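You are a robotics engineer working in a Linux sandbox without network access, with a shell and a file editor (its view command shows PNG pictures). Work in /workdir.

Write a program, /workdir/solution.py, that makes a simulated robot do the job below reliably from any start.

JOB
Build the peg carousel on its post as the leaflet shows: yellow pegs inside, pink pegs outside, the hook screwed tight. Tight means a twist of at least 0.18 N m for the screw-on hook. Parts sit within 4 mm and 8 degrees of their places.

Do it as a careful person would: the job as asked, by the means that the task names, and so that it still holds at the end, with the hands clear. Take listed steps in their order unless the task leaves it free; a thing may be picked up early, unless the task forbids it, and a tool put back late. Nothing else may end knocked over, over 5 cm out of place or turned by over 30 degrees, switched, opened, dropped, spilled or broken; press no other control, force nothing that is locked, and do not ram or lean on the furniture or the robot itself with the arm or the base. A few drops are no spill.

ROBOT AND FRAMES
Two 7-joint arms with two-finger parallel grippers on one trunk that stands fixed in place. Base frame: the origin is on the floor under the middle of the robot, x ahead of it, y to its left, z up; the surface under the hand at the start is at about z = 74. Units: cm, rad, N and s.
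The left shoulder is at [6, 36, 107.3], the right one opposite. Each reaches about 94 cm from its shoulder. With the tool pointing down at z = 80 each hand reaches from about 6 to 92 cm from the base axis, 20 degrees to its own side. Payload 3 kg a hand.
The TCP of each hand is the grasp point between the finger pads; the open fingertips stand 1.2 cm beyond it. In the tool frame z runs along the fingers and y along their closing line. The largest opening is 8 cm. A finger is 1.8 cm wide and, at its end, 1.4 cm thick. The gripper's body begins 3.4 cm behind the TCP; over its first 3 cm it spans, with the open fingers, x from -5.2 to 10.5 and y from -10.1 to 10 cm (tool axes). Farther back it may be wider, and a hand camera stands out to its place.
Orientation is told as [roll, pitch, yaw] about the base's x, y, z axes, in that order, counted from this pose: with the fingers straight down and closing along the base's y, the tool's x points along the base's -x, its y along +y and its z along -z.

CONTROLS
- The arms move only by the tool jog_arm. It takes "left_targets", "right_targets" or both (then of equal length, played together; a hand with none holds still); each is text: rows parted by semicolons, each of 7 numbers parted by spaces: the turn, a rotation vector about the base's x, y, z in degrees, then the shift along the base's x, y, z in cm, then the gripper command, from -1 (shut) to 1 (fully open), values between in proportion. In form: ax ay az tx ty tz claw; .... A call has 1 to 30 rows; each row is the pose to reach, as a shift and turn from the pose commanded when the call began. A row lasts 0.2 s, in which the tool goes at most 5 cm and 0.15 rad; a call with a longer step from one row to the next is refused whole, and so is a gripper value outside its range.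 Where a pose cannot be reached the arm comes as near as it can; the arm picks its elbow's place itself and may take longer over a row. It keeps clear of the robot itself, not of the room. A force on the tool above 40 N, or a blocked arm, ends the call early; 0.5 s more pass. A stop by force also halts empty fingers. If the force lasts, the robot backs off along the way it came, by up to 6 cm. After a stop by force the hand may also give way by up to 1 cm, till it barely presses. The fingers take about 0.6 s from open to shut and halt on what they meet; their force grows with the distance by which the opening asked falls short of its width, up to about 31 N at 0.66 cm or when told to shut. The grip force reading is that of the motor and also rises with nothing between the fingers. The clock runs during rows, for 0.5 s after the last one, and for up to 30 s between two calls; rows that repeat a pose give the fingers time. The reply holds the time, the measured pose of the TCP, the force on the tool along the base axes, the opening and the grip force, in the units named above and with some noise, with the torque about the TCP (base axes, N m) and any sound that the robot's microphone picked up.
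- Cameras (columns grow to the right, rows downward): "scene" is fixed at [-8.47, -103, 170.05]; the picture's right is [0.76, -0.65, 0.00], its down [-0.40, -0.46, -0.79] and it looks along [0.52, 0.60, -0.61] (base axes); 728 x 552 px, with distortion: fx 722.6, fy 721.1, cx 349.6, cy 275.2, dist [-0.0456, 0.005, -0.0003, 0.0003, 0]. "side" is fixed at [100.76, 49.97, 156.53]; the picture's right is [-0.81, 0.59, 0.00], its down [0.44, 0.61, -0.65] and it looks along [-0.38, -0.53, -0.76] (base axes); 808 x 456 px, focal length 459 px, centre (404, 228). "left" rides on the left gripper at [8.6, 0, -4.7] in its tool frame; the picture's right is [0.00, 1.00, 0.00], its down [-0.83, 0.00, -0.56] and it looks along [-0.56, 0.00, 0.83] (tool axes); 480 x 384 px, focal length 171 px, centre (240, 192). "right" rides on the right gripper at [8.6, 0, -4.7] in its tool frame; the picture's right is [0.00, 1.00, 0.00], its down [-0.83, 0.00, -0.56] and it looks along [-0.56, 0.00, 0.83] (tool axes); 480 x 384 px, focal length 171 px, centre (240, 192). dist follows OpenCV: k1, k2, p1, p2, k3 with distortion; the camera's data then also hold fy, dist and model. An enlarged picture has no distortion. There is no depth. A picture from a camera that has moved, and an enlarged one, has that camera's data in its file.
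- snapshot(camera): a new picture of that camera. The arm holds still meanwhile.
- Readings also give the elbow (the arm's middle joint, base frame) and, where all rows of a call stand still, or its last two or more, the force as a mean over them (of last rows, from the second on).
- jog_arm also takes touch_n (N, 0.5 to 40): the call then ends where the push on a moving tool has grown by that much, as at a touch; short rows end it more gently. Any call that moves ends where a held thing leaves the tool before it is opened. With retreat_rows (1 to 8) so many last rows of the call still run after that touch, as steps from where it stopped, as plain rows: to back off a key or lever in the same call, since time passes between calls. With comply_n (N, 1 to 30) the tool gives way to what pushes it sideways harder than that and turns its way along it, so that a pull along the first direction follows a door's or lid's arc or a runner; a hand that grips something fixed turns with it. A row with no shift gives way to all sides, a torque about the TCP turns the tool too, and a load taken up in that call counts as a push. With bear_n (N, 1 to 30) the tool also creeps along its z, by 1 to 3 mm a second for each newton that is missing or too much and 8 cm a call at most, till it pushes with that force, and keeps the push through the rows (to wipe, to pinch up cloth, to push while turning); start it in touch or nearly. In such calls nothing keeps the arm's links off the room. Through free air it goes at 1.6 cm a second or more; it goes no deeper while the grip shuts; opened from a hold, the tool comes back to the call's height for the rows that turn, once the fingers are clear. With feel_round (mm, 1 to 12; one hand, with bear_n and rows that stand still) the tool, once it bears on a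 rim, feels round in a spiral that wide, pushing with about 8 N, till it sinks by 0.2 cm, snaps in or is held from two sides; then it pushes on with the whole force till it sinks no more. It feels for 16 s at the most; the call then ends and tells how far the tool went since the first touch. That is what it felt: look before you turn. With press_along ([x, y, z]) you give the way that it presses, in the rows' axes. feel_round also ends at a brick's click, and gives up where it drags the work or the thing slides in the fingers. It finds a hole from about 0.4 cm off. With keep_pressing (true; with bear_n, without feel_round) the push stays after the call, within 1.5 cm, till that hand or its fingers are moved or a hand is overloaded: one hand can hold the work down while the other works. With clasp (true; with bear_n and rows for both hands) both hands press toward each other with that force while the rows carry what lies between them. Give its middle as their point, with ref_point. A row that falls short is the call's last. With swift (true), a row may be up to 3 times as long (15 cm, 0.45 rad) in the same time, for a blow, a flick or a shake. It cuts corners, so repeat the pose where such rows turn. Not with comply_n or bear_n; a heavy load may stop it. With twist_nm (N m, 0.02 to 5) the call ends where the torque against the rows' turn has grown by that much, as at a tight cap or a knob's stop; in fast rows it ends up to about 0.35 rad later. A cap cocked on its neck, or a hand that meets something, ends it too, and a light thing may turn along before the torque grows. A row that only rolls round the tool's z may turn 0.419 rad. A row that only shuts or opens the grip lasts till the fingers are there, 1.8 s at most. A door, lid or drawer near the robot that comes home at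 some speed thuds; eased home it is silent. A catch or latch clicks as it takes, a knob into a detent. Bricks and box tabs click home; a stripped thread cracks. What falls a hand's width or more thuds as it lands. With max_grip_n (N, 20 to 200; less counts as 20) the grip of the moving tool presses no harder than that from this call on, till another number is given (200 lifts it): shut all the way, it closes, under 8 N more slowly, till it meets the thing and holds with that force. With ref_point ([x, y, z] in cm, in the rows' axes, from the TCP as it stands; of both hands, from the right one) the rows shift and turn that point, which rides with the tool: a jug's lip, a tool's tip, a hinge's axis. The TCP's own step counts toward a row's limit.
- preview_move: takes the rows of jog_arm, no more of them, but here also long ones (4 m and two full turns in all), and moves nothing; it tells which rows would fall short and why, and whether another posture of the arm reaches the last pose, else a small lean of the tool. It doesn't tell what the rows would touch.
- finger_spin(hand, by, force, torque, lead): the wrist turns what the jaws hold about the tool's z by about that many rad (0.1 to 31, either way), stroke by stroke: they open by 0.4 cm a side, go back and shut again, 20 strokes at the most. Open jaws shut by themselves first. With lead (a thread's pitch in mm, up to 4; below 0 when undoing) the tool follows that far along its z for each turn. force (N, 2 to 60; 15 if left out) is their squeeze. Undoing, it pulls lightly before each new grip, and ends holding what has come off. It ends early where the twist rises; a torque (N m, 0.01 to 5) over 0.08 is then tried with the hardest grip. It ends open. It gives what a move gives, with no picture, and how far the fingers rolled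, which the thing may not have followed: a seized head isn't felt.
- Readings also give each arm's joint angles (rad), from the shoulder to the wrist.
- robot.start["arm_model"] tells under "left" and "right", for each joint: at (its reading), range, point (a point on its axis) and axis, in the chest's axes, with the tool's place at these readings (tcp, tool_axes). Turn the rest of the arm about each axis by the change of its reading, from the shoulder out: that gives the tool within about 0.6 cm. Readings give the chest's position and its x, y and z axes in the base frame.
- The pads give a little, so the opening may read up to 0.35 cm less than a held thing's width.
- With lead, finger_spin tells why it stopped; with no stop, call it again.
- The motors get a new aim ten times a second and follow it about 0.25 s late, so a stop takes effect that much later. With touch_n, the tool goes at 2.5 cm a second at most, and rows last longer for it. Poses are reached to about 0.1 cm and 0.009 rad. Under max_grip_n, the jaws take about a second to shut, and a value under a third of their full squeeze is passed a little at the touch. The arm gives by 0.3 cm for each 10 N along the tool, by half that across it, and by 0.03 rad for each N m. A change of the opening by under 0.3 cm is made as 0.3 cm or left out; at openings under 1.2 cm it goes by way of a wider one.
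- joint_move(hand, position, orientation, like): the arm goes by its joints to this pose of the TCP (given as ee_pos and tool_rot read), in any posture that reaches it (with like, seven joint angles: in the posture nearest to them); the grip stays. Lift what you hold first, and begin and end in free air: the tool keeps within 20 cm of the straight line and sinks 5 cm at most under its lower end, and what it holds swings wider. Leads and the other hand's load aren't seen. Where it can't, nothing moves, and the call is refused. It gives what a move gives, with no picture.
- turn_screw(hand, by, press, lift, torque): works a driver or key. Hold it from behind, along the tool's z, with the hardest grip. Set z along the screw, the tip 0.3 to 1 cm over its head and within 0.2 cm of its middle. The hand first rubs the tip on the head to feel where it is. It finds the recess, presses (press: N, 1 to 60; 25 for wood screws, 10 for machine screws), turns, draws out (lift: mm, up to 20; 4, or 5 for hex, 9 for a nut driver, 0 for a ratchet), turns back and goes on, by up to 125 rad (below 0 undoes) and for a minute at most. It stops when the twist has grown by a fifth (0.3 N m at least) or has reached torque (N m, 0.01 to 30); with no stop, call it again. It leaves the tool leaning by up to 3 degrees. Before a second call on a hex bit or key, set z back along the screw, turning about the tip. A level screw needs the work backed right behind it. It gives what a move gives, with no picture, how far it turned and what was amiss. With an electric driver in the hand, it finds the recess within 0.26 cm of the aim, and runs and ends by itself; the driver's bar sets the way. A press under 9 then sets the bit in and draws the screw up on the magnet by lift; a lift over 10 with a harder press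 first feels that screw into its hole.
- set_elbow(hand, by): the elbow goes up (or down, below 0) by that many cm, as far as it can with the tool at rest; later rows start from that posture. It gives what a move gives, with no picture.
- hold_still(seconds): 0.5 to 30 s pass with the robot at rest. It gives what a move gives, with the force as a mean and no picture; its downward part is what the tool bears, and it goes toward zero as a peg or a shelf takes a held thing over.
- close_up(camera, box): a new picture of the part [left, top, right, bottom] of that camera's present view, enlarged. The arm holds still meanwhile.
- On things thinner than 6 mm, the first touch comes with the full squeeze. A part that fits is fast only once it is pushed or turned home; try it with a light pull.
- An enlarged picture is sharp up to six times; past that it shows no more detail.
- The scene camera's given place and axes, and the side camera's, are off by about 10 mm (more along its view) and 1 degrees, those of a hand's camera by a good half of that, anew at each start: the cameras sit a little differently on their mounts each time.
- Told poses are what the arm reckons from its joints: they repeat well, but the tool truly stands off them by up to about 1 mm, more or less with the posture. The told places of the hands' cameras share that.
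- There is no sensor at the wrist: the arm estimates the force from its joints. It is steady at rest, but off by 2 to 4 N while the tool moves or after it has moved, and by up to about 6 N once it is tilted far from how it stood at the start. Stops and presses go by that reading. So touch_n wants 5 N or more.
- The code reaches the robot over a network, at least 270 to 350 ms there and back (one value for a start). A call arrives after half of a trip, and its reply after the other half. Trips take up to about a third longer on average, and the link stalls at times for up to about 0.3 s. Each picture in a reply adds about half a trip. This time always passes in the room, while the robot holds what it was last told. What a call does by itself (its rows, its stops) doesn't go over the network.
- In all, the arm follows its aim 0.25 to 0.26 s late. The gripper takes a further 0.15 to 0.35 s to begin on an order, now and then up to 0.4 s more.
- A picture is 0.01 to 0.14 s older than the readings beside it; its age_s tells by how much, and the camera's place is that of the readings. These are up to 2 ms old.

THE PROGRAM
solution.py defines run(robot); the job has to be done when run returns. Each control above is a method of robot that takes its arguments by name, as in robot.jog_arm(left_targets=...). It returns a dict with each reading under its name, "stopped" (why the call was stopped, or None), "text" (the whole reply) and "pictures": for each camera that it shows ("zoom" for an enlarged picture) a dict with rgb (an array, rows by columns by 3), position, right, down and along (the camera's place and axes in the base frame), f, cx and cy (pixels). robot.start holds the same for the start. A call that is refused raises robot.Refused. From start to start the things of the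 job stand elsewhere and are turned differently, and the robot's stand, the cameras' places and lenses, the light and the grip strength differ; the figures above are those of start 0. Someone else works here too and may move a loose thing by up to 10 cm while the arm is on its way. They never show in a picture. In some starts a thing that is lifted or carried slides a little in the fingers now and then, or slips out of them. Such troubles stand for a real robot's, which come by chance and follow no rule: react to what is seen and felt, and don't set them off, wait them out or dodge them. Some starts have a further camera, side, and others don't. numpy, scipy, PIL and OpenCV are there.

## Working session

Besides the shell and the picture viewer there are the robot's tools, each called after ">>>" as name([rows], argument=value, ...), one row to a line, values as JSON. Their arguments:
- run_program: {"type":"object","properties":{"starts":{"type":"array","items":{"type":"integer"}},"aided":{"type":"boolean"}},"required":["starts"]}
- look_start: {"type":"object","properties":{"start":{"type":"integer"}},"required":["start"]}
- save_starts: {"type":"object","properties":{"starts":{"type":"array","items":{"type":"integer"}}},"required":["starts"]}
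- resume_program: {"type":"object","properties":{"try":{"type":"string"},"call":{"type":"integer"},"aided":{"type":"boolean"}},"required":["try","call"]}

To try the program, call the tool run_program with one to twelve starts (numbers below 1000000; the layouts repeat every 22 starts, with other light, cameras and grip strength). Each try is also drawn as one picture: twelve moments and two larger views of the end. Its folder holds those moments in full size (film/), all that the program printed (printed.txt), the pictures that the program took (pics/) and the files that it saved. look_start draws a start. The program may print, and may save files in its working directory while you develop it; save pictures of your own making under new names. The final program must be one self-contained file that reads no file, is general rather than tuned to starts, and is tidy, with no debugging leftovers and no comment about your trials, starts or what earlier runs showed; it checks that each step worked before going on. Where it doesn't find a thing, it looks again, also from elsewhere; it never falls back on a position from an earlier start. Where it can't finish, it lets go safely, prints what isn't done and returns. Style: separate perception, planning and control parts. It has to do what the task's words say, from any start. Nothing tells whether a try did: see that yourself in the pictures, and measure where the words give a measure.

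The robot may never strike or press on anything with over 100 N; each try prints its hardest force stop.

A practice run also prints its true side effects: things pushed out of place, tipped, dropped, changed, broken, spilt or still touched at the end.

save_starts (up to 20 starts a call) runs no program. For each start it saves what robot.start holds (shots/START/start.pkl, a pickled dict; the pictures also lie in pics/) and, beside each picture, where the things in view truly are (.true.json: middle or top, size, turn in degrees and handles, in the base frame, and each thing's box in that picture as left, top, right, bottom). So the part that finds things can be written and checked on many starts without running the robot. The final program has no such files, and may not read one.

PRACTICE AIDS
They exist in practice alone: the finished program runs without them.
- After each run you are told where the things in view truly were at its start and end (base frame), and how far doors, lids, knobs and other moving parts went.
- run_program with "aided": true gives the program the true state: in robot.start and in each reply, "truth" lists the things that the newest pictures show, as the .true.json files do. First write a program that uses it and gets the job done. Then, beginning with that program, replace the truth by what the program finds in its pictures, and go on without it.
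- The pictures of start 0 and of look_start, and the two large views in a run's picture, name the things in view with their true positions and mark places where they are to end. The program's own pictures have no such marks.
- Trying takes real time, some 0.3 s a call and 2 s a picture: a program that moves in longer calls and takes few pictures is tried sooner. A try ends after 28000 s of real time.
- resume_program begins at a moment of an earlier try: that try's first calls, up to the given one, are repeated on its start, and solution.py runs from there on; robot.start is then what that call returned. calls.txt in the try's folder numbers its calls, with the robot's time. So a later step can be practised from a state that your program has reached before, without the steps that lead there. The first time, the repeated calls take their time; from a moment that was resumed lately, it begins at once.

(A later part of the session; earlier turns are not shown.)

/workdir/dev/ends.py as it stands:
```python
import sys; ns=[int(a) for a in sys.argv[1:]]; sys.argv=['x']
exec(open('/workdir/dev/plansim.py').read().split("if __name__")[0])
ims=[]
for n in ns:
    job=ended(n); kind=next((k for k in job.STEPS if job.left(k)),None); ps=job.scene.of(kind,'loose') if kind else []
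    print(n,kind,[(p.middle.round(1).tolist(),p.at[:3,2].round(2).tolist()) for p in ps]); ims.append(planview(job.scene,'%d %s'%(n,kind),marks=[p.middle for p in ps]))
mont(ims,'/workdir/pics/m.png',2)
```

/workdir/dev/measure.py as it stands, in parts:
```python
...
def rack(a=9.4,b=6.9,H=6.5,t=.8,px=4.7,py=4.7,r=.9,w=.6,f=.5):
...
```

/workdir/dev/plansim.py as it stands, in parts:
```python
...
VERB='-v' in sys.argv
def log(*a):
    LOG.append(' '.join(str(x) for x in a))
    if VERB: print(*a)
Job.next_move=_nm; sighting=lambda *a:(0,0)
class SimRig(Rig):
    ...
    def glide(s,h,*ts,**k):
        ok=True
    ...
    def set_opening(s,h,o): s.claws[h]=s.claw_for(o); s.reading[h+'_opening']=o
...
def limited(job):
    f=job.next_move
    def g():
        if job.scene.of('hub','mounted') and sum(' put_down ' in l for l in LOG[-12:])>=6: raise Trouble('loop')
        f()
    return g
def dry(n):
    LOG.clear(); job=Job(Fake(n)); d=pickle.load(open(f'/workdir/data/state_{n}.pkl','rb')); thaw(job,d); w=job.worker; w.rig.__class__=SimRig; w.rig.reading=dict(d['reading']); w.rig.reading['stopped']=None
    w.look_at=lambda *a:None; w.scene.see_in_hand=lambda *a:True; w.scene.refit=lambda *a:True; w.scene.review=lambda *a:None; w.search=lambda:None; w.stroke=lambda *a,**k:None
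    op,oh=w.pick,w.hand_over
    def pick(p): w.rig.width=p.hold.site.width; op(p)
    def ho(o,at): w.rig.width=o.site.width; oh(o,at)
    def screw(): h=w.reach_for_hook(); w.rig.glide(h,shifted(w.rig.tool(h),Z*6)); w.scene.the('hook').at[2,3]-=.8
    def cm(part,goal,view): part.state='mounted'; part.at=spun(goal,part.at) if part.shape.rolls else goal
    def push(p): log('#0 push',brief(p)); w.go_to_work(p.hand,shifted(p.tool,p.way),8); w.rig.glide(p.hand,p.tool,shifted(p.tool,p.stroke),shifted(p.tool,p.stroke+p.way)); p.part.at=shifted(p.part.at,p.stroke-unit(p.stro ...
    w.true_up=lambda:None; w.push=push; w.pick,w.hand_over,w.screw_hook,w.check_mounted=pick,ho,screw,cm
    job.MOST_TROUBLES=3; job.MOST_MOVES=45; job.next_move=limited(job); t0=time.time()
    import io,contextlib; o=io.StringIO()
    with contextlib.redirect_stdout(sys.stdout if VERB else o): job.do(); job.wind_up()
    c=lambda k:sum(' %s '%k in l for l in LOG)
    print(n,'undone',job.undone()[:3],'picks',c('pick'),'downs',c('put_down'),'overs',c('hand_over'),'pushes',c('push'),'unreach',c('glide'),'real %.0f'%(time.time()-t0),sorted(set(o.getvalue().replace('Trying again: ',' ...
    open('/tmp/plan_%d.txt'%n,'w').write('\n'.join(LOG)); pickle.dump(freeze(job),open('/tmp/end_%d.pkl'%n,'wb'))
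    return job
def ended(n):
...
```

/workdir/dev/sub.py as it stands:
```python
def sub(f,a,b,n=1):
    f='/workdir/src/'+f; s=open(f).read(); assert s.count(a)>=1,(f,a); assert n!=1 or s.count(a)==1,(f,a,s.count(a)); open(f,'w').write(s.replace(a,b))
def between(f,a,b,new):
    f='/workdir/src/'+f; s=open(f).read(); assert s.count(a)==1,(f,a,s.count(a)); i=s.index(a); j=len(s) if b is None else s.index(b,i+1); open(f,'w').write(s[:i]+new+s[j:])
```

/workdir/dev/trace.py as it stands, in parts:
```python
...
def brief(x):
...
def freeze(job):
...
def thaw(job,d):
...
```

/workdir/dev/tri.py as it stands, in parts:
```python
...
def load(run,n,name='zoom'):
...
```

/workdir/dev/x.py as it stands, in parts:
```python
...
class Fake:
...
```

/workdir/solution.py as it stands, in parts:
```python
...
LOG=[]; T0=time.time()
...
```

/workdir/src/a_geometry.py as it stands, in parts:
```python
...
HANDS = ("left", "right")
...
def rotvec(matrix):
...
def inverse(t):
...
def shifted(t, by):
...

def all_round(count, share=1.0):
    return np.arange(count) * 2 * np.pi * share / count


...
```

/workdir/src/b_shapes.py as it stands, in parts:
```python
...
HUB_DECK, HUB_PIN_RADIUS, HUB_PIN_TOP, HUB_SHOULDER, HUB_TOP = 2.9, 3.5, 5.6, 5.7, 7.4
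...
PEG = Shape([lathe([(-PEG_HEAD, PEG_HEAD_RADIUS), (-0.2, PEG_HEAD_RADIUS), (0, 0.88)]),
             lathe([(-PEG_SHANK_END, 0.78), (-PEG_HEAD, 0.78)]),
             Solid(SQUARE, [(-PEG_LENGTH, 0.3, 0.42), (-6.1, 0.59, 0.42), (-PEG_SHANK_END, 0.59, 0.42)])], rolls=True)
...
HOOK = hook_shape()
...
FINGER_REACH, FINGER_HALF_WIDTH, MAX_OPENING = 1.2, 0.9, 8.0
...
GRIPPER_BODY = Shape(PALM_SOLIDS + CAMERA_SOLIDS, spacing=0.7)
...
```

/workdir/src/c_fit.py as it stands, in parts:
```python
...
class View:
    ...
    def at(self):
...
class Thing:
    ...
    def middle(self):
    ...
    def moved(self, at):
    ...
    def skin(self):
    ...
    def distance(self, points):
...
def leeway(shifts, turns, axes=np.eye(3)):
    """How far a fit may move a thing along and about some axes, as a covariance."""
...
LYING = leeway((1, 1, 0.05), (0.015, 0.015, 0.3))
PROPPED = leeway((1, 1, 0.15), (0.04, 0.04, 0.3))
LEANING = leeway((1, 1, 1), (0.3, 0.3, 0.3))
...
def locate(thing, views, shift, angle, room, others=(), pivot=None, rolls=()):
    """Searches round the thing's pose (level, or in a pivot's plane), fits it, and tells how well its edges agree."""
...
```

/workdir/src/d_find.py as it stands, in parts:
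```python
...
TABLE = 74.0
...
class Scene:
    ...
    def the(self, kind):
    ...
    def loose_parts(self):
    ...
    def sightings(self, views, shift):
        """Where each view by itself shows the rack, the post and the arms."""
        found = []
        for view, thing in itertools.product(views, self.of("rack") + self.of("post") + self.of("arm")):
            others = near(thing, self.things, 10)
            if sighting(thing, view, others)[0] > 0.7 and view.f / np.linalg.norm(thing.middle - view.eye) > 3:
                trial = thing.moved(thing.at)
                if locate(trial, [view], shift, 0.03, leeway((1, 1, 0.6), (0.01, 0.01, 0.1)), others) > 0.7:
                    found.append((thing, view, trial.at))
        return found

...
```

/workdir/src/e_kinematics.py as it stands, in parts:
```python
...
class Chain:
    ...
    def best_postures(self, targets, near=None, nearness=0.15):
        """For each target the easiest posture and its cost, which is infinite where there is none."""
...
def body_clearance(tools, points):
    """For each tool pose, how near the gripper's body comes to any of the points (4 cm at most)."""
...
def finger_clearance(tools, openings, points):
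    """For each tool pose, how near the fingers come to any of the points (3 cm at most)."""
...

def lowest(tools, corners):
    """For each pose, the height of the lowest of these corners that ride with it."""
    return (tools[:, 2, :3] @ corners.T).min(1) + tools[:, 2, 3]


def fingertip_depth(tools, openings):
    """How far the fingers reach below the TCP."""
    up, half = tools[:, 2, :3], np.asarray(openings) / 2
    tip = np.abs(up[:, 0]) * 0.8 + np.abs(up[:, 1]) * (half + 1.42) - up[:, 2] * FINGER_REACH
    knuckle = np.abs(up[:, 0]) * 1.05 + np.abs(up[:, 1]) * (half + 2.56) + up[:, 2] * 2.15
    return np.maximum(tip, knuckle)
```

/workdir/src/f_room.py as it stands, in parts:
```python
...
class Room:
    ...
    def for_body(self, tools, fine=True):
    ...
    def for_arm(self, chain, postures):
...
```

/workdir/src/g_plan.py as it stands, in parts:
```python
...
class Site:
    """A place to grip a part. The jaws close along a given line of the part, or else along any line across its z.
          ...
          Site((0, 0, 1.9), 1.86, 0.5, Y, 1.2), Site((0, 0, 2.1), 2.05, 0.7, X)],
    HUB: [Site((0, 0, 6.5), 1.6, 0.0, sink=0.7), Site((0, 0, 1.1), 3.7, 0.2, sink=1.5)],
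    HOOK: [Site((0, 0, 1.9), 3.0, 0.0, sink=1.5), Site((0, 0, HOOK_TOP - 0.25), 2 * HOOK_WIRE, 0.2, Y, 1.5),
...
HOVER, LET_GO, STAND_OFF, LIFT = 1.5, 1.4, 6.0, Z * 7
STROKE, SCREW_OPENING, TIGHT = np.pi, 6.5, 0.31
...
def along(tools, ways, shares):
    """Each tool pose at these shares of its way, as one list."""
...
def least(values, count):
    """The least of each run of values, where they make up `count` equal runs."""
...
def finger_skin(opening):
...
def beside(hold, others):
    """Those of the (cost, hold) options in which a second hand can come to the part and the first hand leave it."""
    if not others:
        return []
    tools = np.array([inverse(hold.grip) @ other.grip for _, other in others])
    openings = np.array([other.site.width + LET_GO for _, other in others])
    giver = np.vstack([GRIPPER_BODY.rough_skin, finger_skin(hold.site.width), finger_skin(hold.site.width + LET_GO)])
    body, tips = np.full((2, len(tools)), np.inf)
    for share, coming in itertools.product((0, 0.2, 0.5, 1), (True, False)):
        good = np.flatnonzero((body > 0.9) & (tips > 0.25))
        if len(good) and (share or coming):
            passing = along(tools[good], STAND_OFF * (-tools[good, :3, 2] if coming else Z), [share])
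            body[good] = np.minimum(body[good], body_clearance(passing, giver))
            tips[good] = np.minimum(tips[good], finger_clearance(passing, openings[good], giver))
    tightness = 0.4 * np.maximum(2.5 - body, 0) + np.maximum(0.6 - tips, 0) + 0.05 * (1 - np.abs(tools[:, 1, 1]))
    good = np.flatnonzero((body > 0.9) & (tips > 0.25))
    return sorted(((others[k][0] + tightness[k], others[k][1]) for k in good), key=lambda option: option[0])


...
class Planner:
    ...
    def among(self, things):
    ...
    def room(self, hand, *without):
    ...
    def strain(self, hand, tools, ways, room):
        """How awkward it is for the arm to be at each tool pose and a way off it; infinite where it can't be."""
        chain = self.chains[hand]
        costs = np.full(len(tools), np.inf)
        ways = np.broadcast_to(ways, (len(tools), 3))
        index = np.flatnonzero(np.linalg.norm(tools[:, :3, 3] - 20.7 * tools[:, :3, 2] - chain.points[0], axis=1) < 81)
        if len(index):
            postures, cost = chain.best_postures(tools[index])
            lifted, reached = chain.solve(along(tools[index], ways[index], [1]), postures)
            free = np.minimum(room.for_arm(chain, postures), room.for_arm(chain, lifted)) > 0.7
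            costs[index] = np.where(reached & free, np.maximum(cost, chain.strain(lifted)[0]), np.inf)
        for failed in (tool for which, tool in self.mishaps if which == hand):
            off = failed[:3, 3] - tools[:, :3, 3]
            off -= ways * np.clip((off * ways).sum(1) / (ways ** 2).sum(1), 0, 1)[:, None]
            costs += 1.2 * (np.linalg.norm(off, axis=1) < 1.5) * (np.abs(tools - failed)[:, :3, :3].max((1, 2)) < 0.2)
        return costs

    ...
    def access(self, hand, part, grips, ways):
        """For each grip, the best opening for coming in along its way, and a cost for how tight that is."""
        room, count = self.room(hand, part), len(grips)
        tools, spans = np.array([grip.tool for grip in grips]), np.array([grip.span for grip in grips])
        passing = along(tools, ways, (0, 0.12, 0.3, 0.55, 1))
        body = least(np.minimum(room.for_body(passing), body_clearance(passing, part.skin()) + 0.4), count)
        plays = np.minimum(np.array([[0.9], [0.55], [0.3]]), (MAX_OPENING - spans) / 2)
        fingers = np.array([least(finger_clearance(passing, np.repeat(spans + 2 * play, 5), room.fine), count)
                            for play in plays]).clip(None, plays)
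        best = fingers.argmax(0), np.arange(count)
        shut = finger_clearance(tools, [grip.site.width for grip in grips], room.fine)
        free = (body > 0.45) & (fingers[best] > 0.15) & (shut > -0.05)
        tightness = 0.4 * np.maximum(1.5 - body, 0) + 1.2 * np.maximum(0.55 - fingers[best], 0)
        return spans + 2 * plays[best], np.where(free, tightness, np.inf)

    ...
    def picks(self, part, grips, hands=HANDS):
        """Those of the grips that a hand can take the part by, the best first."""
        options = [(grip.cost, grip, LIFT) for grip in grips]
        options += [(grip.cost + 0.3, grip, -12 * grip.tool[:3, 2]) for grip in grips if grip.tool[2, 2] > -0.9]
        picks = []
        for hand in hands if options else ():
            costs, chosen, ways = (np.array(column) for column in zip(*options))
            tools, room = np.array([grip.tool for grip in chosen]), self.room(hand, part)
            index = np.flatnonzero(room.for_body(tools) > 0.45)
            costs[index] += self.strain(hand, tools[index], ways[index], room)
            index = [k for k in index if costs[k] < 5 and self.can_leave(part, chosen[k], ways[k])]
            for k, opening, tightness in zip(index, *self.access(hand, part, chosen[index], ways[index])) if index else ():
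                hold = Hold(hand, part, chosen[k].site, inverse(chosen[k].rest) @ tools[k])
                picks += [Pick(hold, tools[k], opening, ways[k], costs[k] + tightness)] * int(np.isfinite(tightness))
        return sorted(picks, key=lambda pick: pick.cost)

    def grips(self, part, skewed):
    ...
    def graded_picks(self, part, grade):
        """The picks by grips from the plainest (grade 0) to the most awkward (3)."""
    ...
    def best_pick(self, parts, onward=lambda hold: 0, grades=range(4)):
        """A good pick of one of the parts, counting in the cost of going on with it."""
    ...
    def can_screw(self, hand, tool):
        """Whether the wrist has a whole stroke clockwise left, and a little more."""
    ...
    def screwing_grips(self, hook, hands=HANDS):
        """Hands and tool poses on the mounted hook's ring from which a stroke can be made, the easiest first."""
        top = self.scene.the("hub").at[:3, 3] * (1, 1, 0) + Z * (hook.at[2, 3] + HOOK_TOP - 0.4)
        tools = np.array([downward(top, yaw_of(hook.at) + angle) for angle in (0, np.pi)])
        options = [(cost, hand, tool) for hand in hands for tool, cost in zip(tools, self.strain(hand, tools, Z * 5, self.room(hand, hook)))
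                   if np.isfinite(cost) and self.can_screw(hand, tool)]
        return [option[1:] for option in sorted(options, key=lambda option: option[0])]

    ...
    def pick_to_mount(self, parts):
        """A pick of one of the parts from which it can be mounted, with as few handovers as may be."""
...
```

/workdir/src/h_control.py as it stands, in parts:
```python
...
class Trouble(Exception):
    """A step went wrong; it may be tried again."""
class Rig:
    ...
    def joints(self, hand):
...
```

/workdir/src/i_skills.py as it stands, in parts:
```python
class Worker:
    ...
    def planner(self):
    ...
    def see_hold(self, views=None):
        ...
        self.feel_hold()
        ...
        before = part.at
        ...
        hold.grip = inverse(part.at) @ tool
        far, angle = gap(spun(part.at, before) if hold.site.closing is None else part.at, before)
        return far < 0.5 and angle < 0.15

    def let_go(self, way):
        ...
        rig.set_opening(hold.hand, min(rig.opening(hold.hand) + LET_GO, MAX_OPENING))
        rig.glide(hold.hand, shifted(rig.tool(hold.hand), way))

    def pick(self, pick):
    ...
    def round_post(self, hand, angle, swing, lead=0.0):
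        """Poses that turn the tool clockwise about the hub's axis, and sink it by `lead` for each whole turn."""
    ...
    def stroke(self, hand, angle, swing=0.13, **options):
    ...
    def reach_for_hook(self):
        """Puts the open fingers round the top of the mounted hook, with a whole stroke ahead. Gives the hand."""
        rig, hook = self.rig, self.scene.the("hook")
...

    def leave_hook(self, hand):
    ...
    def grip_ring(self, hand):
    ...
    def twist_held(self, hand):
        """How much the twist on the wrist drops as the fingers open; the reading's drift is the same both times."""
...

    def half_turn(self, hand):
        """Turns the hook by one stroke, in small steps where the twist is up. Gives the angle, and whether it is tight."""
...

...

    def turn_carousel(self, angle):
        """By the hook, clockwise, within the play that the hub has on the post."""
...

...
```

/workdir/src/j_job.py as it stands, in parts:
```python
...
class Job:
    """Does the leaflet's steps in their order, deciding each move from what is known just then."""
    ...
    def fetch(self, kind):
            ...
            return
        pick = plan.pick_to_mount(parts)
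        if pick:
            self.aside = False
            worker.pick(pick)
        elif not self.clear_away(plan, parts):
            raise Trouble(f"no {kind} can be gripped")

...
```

View /workdir/pics/m.png

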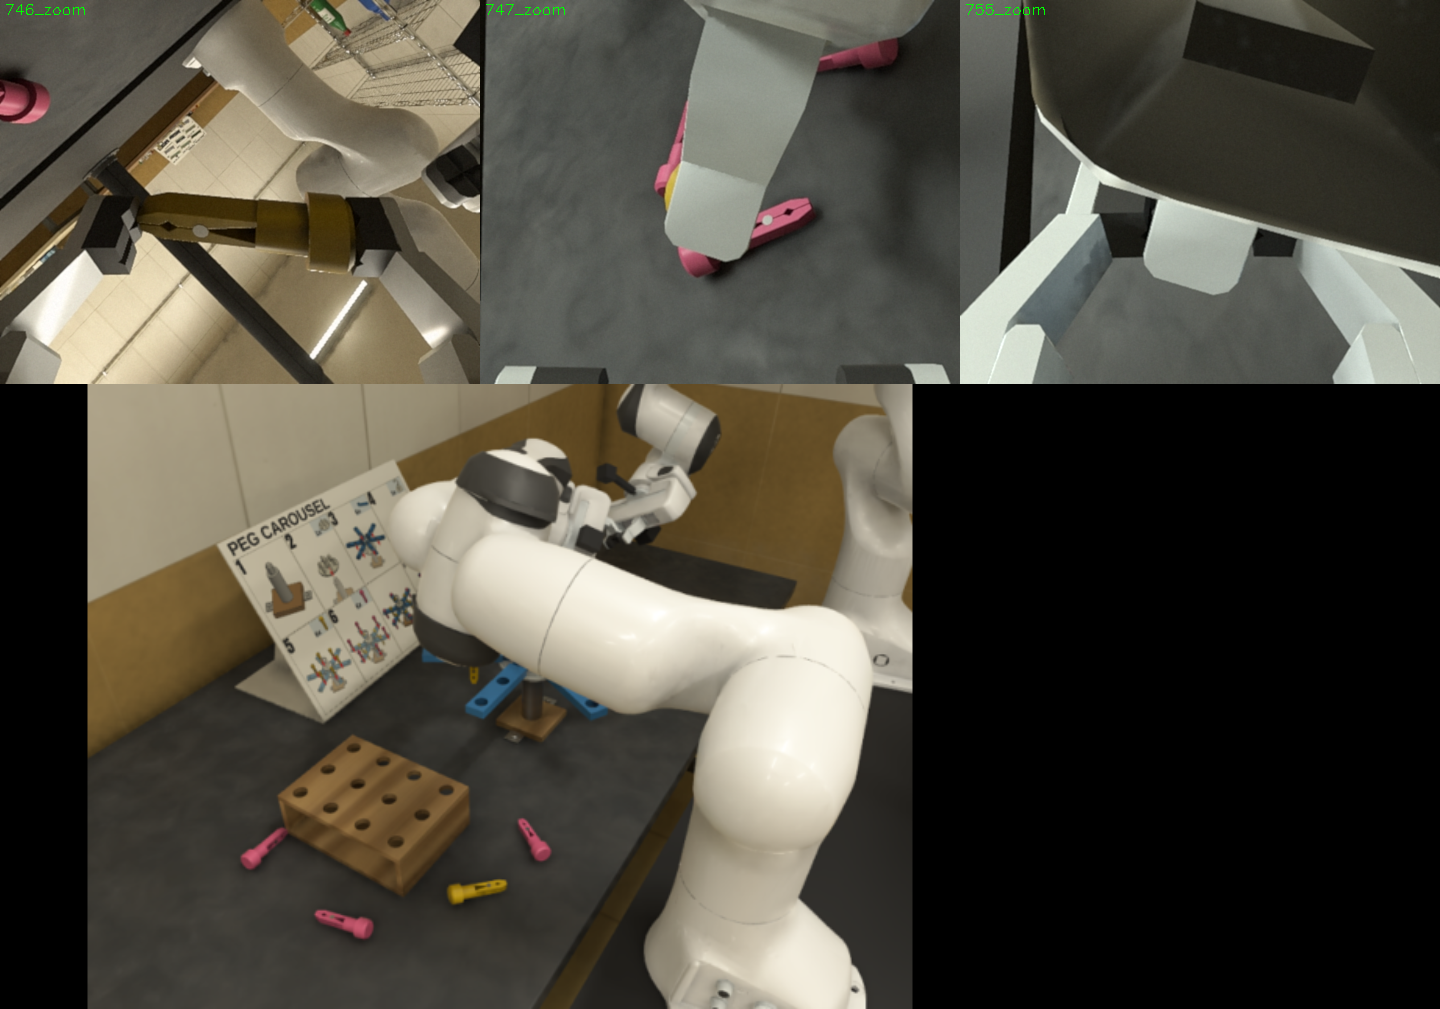

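```bash
cd /workdir; python - <<'E'
exec(open('/workdir/dev/sub.py').read())
sub('g_plan.py','Site((0, 0, 6.5), 1.6, 0.0, sink=0.7)','Site((0, 0, 6.6), 1.6, 0.0, sink=0.55)')
# handover: shut jaws while the giver leaves
between('g_plan.py','''    openings = np.array([other.site.width + LET_GO for _, other in others])''','    tightness = 0.4 * np.maximum(2.5','''    widths = np.array([other.site.width for _, other in others])
    giver = np.vstack([GRIPPER_BODY.rough_skin, finger_skin(hold.site.width), finger_skin(hold.site.width + LET_GO)])
    body, tips = np.full((2, len(tools)), np.inf)
    for share, coming in itertools.product((0, 0.15, 0.3, 0.6, 1), (False, True)):
        good = np.flatnonzero((body > 0.9) & (tips > 0.25))
        if len(good):
            passing = along(tools[good], STAND_OFF * (-tools[good, :3, 2] if coming else Z), [share])
            body[good] = np.minimum(body[good], body_clearance(passing, giver))
            tips[good] = np.minimum(tips[good], finger_clearance(passing, widths[good] + LET_GO * coming, giver))
''')
sub('g_plan.py','''    if not others:
        return []
    tools = np.array([inverse(hold.grip)''','''    if not others or hold.site.width + LET_GO > MAX_OPENING:
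        return []
    tools = np.array([inverse(hold.grip)''')
# the part itself in the fingers' way
sub('g_plan.py','''        fingers = np.array([least(finger_clearance(passing, np.repeat(spans + 2 * play, 5), room.fine), count)
                            for play in plays]).clip(None, plays)''','''        above = along(tools, ways, (0.1, 0.2, 0.3, 0.42, 0.55))
        fingers = np.array([least(np.minimum(finger_clearance(passing, openings, room.fine),
                                             finger_clearance(above, openings, part.skin()) + 0.1), count)
                            for openings in np.repeat(spans + 2 * plays, 5, axis=1)]).clip(None, plays)''')
sub('g_plan.py','''        options += [(grip.cost + 0.3, grip, -12 * grip.tool[:3, 2]) for grip in grips if grip.tool[2, 2] > -0.9]
''','''        options += [(grip.cost + 0.2, grip, -grip.tool[:3, 2] * (12 if grip.tool[2, 2] > -0.9 else 7)) for grip in grips
                    if grip.tool[2, 2] > (-0.98 if part.shape is HOOK else -0.9)]
''')
sub('g_plan.py','''            costs += 1.2 * (np.linalg.norm(off, axis=1) < 1.5) * (np.abs(tools - failed)[:, :3, :3].max((1, 2)) < 0.2)
''','''            far, alike = np.linalg.norm(off, axis=1), np.abs(tools - failed)[:, :3, :3].max((1, 2)) < 0.2
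            costs += 0.35 * (far < 4) + 1.0 * (far < 1.5) * alike
''')
sub('g_plan.py','''        options = [(cost, hand, tool) for hand in hands for tool, cost in zip(tools, self.strain(hand, tools, Z * 5, self.room(hand, hook)))
                   if np.isfinite(cost) and self.can_screw(hand, tool)]
''','''        options = [(cost, hand, tool) for hand in hands
                   for tool, cost in zip(tools, self.strain(hand, tools, Z * 6, self.room(hand, hook))) if np.isfinite(cost)]
''')
sub('g_plan.py','''"""Hands and tool poses on the mounted hook's ring from which a stroke can be made, the easiest first."""''','''"""Hands and tool poses on the top of the mounted hook's ring, the easiest first."""''')
sub('i_skills.py','''"""Puts the open fingers round the top of the mounted hook, with a whole stroke ahead. Gives the hand."""''','''"""Puts the open fingers round the top of the mounted hook. Gives the hand."""''')
between('i_skills.py','    def half_turn(','    def turn_carousel(','''    def turn_hook(self, hand, twists):
        """One stroke, in small steps where the twist is up. Notes the twists felt, and tells whether the hook is tight."""
        rig, hook = self.rig, self.scene.the("hook")
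        left = min(STROKE, rig.chains[hand].high[6] - 0.35 - rig.joints(hand)[6])
        while left > 0.03:
            self.grip_ring(hand)
            before = rig.tool(hand)
            self.stroke(hand, min(0.05 if twists[-1] > 0.1 else STROKE / 2, left), 0.06, twist_nm=0.22)
            left -= max(-rotvec(rig.tool(hand)[:3, :3] @ before[:3, :3].T)[2], 0.01)
            hook.at = rig.tool(hand) @ inverse(before) @ hook.at
            twists.append(self.twist_held(hand))
            if twists[-1] > TIGHT and twists[-2] > 0.6 * TIGHT:
                return True
        return False

    def screw_hook(self):
        """Turns the hook half a turn at a time till it is well tight, and sees that it has come down on the arms."""
        rig, hand, twists = self.rig, self.reach_for_hook(), [0.0]
        for _ in range(12):
            tight = self.turn_hook(hand, twists)
            if tight:
                break
            rig.set_opening(hand, SCREW_OPENING)
            if not rig.glide(hand, *self.round_post(hand, -STROKE, 0.5)):
                break
        self.leave_hook(hand)
        if not tight or self.scene.the("hook").at[2, 3] - self.scene.the("hub").at[2, 3] > HUB_SHOULDER + 0.35:
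            raise Trouble("the hook isn't screwed down")

''')
sub('i_skills.py','''        rig.glide(hold.hand, shifted(rig.tool(hold.hand), way))
''','''        rig.glide(hold.hand, shifted(rig.tool(hold.hand), 0.4 * way), touch_n=12)
        if not rig.stopped:
            rig.glide(hold.hand, shifted(rig.tool(hold.hand), 0.6 * way))
''')
sub('i_skills.py','if hold.site.closing is None else part.at, before)','if hold.site.closing is None or part.shape is PEG else part.at, before)')
# start each fit of a loose part from the table's height
sub('d_find.py','''        trial = thing.moved(thing.at)
        agreement = locate(trial, views, shift, angle, room, others, rolls=kinds''','''        over_table = lowest(thing.at[None], thing.shape.corners)[0] - TABLE
        trial = thing.moved(shifted(thing.at, -Z * over_table * (over_table < 0.4)))
        agreement = locate(trial, views, shift, angle, room, others, rolls=kinds''')
sub('c_fit.py','PROPPED = leeway((1, 1, 0.15)','PROPPED = leeway((1, 1, 0.1)')
k=open('/workdir/src/e_kinematics.py').read(); i=k.index('def lowest('); j=k.index('def fingertip_depth')
block=k[i:j].replace('tools','poses'); open('/workdir/src/e_kinematics.py','w').write(k[:i]+k[j:])
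sub('a_geometry.py','def all_round(',block+'def all_round(')
sub('j_job.py','''        pick = plan.pick_to_mount(parts)
        if pick:
            self.aside = False
''','''        pick = plan.pick_to_mount(parts)
        if pick:
            easier = pick.cost > 1.8 and plan.best_pick([part for part in parts if len(part.lay_at) < 3])
            self.aside = bool(easier) and easier.cost < pick.cost - 0.7
            pick = easier if self.aside else pick
''')
E
(timeout 280 python dev/plansim.py 1 -v > /tmp/v1.txt 2>&1 &); timeout 280 python -u dev/plansim.py 12 -v > /tmp/v12.txt 2>&1; cut -c1-150 /tmp/v12.txt | tail -12
```

```text
#0 t751 r110 hand_over to left [0.   0.   0.05] [55.73 24.02 87.52]
#0 t764 r110 mount on arm [ 45.6  -17.84  88.04] tilt0 cost0.05
#0 t781 r116 pick left pink peg site(0, 0, -3.1) [52.83 20.7  75.69] tilt15 open3.4 cost0.37
#0 t788 r120 hand_over to right [0.   0.   0.05] [54.64 16.66 87.63]
#0 t803 r120 mount on arm [ 70.36 -32.17  88.04] tilt0 cost0.01
#0 t818 r123 pick left pink peg site(0, 0, -4.3) [69.89 17.02 75.52] tilt15 open2.9 cost0.76
#0 t831 r126 hand_over to right [0.   0.   0.22] [54.51 16.85 84.6 ]
#0 t850 r126 mount on arm [ 57.96 -39.3   88.18] tilt15 cost0.31
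#0 t866 r128 pick left pink peg site(0, 0, -4.3) [66.32 20.28 75.64] tilt15 open2.9 cost0.87
#0 t878 r131 hand_over to right [0.   0.   0.05] [65.41  6.18 87.99]
#0 t893 r132 mount on arm [ 70.37 -17.87  88.06] tilt0 cost0.01
#0 push left pink peg [77.88  3.65 74.88] from [77.03  9.14 75.85] by [ 2.3  -5.54  0.  ] tilt17 cost5.00
```

```bash
cd /workdir; python - <<'E'
s=open('/workdir/dev/plansim.py').read()
s=s.replace("""    def g():
        if job.scene""","""    def g():
        pickle.dump(freeze(job),open('/tmp/end_%d.pkl'%job.n,'wb')); open('/tmp/plan_%d.txt'%job.n,'w').write('\\n'.join(LOG))
        if job.scene""")
s=s.replace("def dry(n):\n    LOG.clear(); job=Job(Fake(n)); d=pickle.load(open(f'/workdir/data/state_{n}.pkl','rb'));","def dry(n):\n    LOG.clear(); job=Job(Fake(n)); job.n=n; d=pickle.load(open(f'/tmp/end_{n}.pkl' if '-c' in sys.argv else f'/workdir/data/state_{n}.pkl','rb'));")
s=s.replace("if VERB: print(*a)","if VERB: print(*a,flush=True)")
open('/workdir/dev/plansim.py','w').write(s)
E
(timeout 170 python dev/plansim.py 1 > /tmp/v1.txt 2>&1 &); timeout 170 python -u dev/plansim.py 12; tail -4 /tmp/plan_1.txt | cut -c1-150; python dev/ends.py 1 12
```

```text
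#0 t723 r75 put_down left yellow peg site(0, 0, -3.45) [54.87 27.21 75.61] tilt4 open8.0 cost0.33
#0 t733 r78 pick left yellow peg site(0, 0, -2.75) [54.4  26.65 75.57] tilt0 open3.4 cost0.08
#0 t740 r80 hand_over to right [0.   0.   0.22] [67.33  8.06 92.79]
#0 t755 r80 mount on arm [60.35 -5.6  88.21] tilt15 cost0.30
1 yellow peg [([91.3, 15.2, 74.8], [-0.78, 0.61, 0.12])]
12 pink peg [([77.9, 3.6, 74.9], [-0.14, -0.99, 0.1])]
```

View /workdir/pics/m.png

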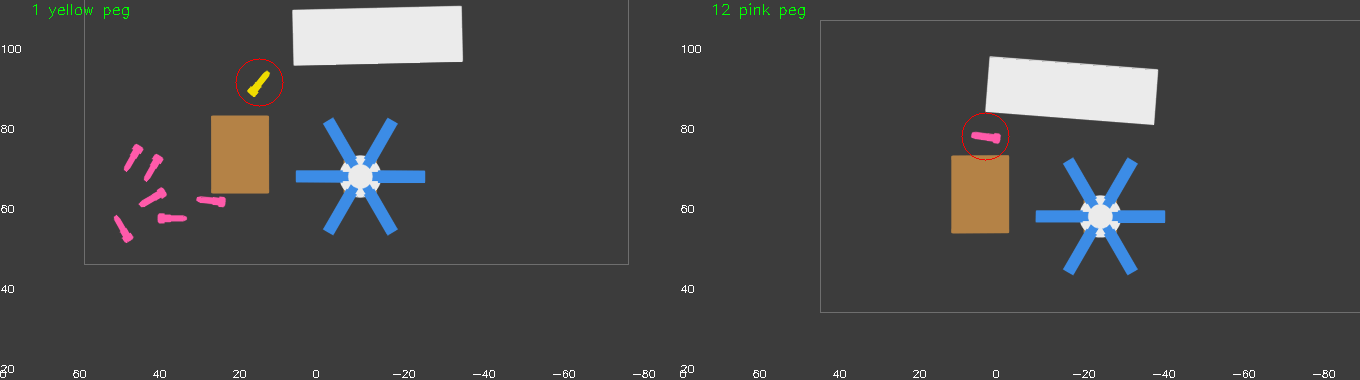

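```bash
cd /workdir; cat > dev/why.py <<'E'
import sys; _a=sys.argv; sys.argv=['x']
exec(open('/workdir/dev/plansim.py').read().split("if __name__")[0]); sys.argv=_a
def begun(n):
    job=Job(Fake(n)); d=pickle.load(open(f'/workdir/data/state_{n}.pkl','rb')); thaw(job,d); job.worker.rig.reading=d['reading']; return job
def nearest(job,p): return min(job.scene.things,key=lambda t:np.linalg.norm(t.middle[:2]-p))
def why(job,part,plan=None):
    plan=plan or job.worker.planner(); g=plan.grips(part,True); tools=np.array([x.tool for x in g])
    for h in HANDS:
        room=plan.room(h,part); q,c=plan.chains[h].best_postures(tools); ik=np.isfinite(c); arm=room.for_arm(plan.chains[h],q)>.7
        st=np.isfinite(plan.strain(h,tools,Z*7,room)); b=room.for_body(tools)
        print(h,len(g),'ik',ik.sum(),'ik+arm',(ik&arm).sum(),'strain',st.sum(),'body',(b>.45).sum(),'ik+body',(ik&(b>.45)).sum(),'all',(st&(b>.45)).sum(),'best body with ik %.2f'%b[ik].max(initial=-9),'min strain with body %.2f'%c[b>.45].min(initial=99))
    print([len(plan.graded_picks(part,k)) for k in range(4)])
def hard(job):
    """parts that no hand could pick with only the fixtures (and the carousel) about"""
    S=job.scene; parts=S.loose_parts(); plan=job.worker.planner(); bare=plan.among([t for t in S.things if t not in parts]); out=[]
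    for p in parts:
        b=bare.best_pick([p])
        if b is None or b.cost>2.2: out.append((p,b))
    return out
if __name__=='__main__':
    for n in map(int,sys.argv[1:]):
        job=begun(n); rack=job.scene.the('rack')
        for p,b in hard(job): print(n,p.kind,p.middle.round(1),p.at[:3,2 if p.shape.rolls else 0].round(2),'rack gap %.1f'%rack.distance(p.skin()).min(),'leaflet gap %.1f'%job.scene.the('leaflet').distance(p.skin()).min(),'reach %.0f'%min(np.linalg.norm((p.middle-c.points[0])[:2]) for c in job.worker.rig.chains.values()),b and brief(b)[-24:],flush=True)
E
(python dev/why.py 0 1 2 3 4 5 6 7 8 9 > /tmp/h1.txt &) ; python dev/why.py 11 12 13 14 15 16 17 18 19 21 > /tmp/h2.txt; sleep 5; cat /tmp/h1.txt /tmp/h2.txt; cat > /tmp/t.py <<'E'
exec(open('/workdir/dev/why.py').read().rsplit("if __name__",1)[0])
for n,p in((1,(91.3,15.2)),(12,(77.9,3.6))):
    job=ended(n); why(job,nearest(job,p))
E
python /tmp/t.py
```

```text
1 yellow peg [91.3 15.2 74.8] [-0.78  0.61  0.12] rack gap 5.1 leaflet gap 6.3 reach 88 None
3 yellow peg [75.3  7.4 74.8] [-0.22  0.97  0.12] rack gap 0.6 leaflet gap 10.5 reach 75 None
4 pink peg [79.7  0.5 74.8] [0.35 0.93 0.12] rack gap 1.4 leaflet gap 5.6 reach 82  tilt15 open4.1 cost3.40
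5 pink peg [48.7  1.  75.5] [0.77 0.55 0.32] rack gap 19.3 leaflet gap 25.3 reach 55 None
6 yellow peg [66.9 20.1 74.8] [0.87 0.49 0.08] rack gap 1.1 leaflet gap 15.6 reach 63  tilt45 open7.5 cost3.93
8 arm [ 85.8 -12.8  75.3] [ 0.07 -1.   -0.  ] rack gap 13.9 leaflet gap 6.1 reach 83  tilt30 open7.3 cost2.95
8 yellow peg [88.8  7.  74.8] [ 0.07 -0.99  0.12] rack gap 4.9 leaflet gap 5.0 reach 88 None
8 pink peg [71.7  3.7 74.8] [-0.84  0.54  0.09] rack gap 1.5 leaflet gap 18.4 reach 73  tilt15 open7.4 cost2.77
9 pink peg [69.4 18.9 74.8] [0.04 0.99 0.12] rack gap 0.3 leaflet gap 8.3 reach 66 None
11 yellow peg [75.7 -0.1 74.8] [-0.43 -0.9   0.11] rack gap 2.4 leaflet gap 7.1 reach 78  tilt15 open5.4 cost2.35
11 yellow peg [79.4 10.5 74.8] [ 0.56 -0.82  0.11] rack gap 4.1 leaflet gap 9.8 reach 78 ] tilt0 open5.4 cost2.55
12 yellow peg [67.3 -5.1 74.9] [ 0.88 -0.46  0.09] rack gap 1.1 leaflet gap 11.7 reach 69  tilt45 open5.3 cost3.35
12 pink peg [77.9  3.6 74.9] [-0.14 -0.99  0.1 ] rack gap 3.3 leaflet gap 5.2 reach 79 None
14 yellow peg [58.3 18.7 74.7] [-0.96  0.24  0.11] rack gap 0.4 leaflet gap 19.4 reach 55 None
14 yellow peg [71.2 13.7 74.8] [ 0.59 -0.8   0.11] rack gap 0.9 leaflet gap 11.9 reach 69  tilt30 open5.2 cost4.45
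15 pink peg [47.1 10.4 74.9] [-0.71  0.7   0.08] rack gap 0.6 leaflet gap 21.5 reach 48  tilt15 open5.9 cost2.68
15 pink peg [57.9  9.2 74.8] [-0.95 -0.3   0.11] rack gap 0.3 leaflet gap 15.2 reach 58 None
18 yellow peg [79.8 14.6 75.5] [-0.5  -0.78  0.37] rack gap -0.3 leaflet gap 9.2 reach 77 None
19 yellow peg [57.2 10.  74.9] [ 0.63 -0.76  0.12] rack gap 0.3 leaflet gap 19.1 reach 57 None
left 306 ik 28 ik+arm 5 strain 5 body 56 ik+body 0 all 0 best body with ik -0.43 min strain with body 99.00
right 306 ik 0 ik+arm 0 strain 0 body 56 ik+body 0 all 0 best body with ik -9.00 min strain with body 99.00
[0, 0, 0, 0]
left 306 ik 154 ik+arm 134 strain 134 body 2 ik+body 0 all 0 best body with ik -0.45 min strain with body 99.00
right 306 ik 90 ik+arm 20 strain 20 body 2 ik+body 0 all 0 best body with ik -0.84 min strain with body 99.00
[0, 0, 0, 0]
```

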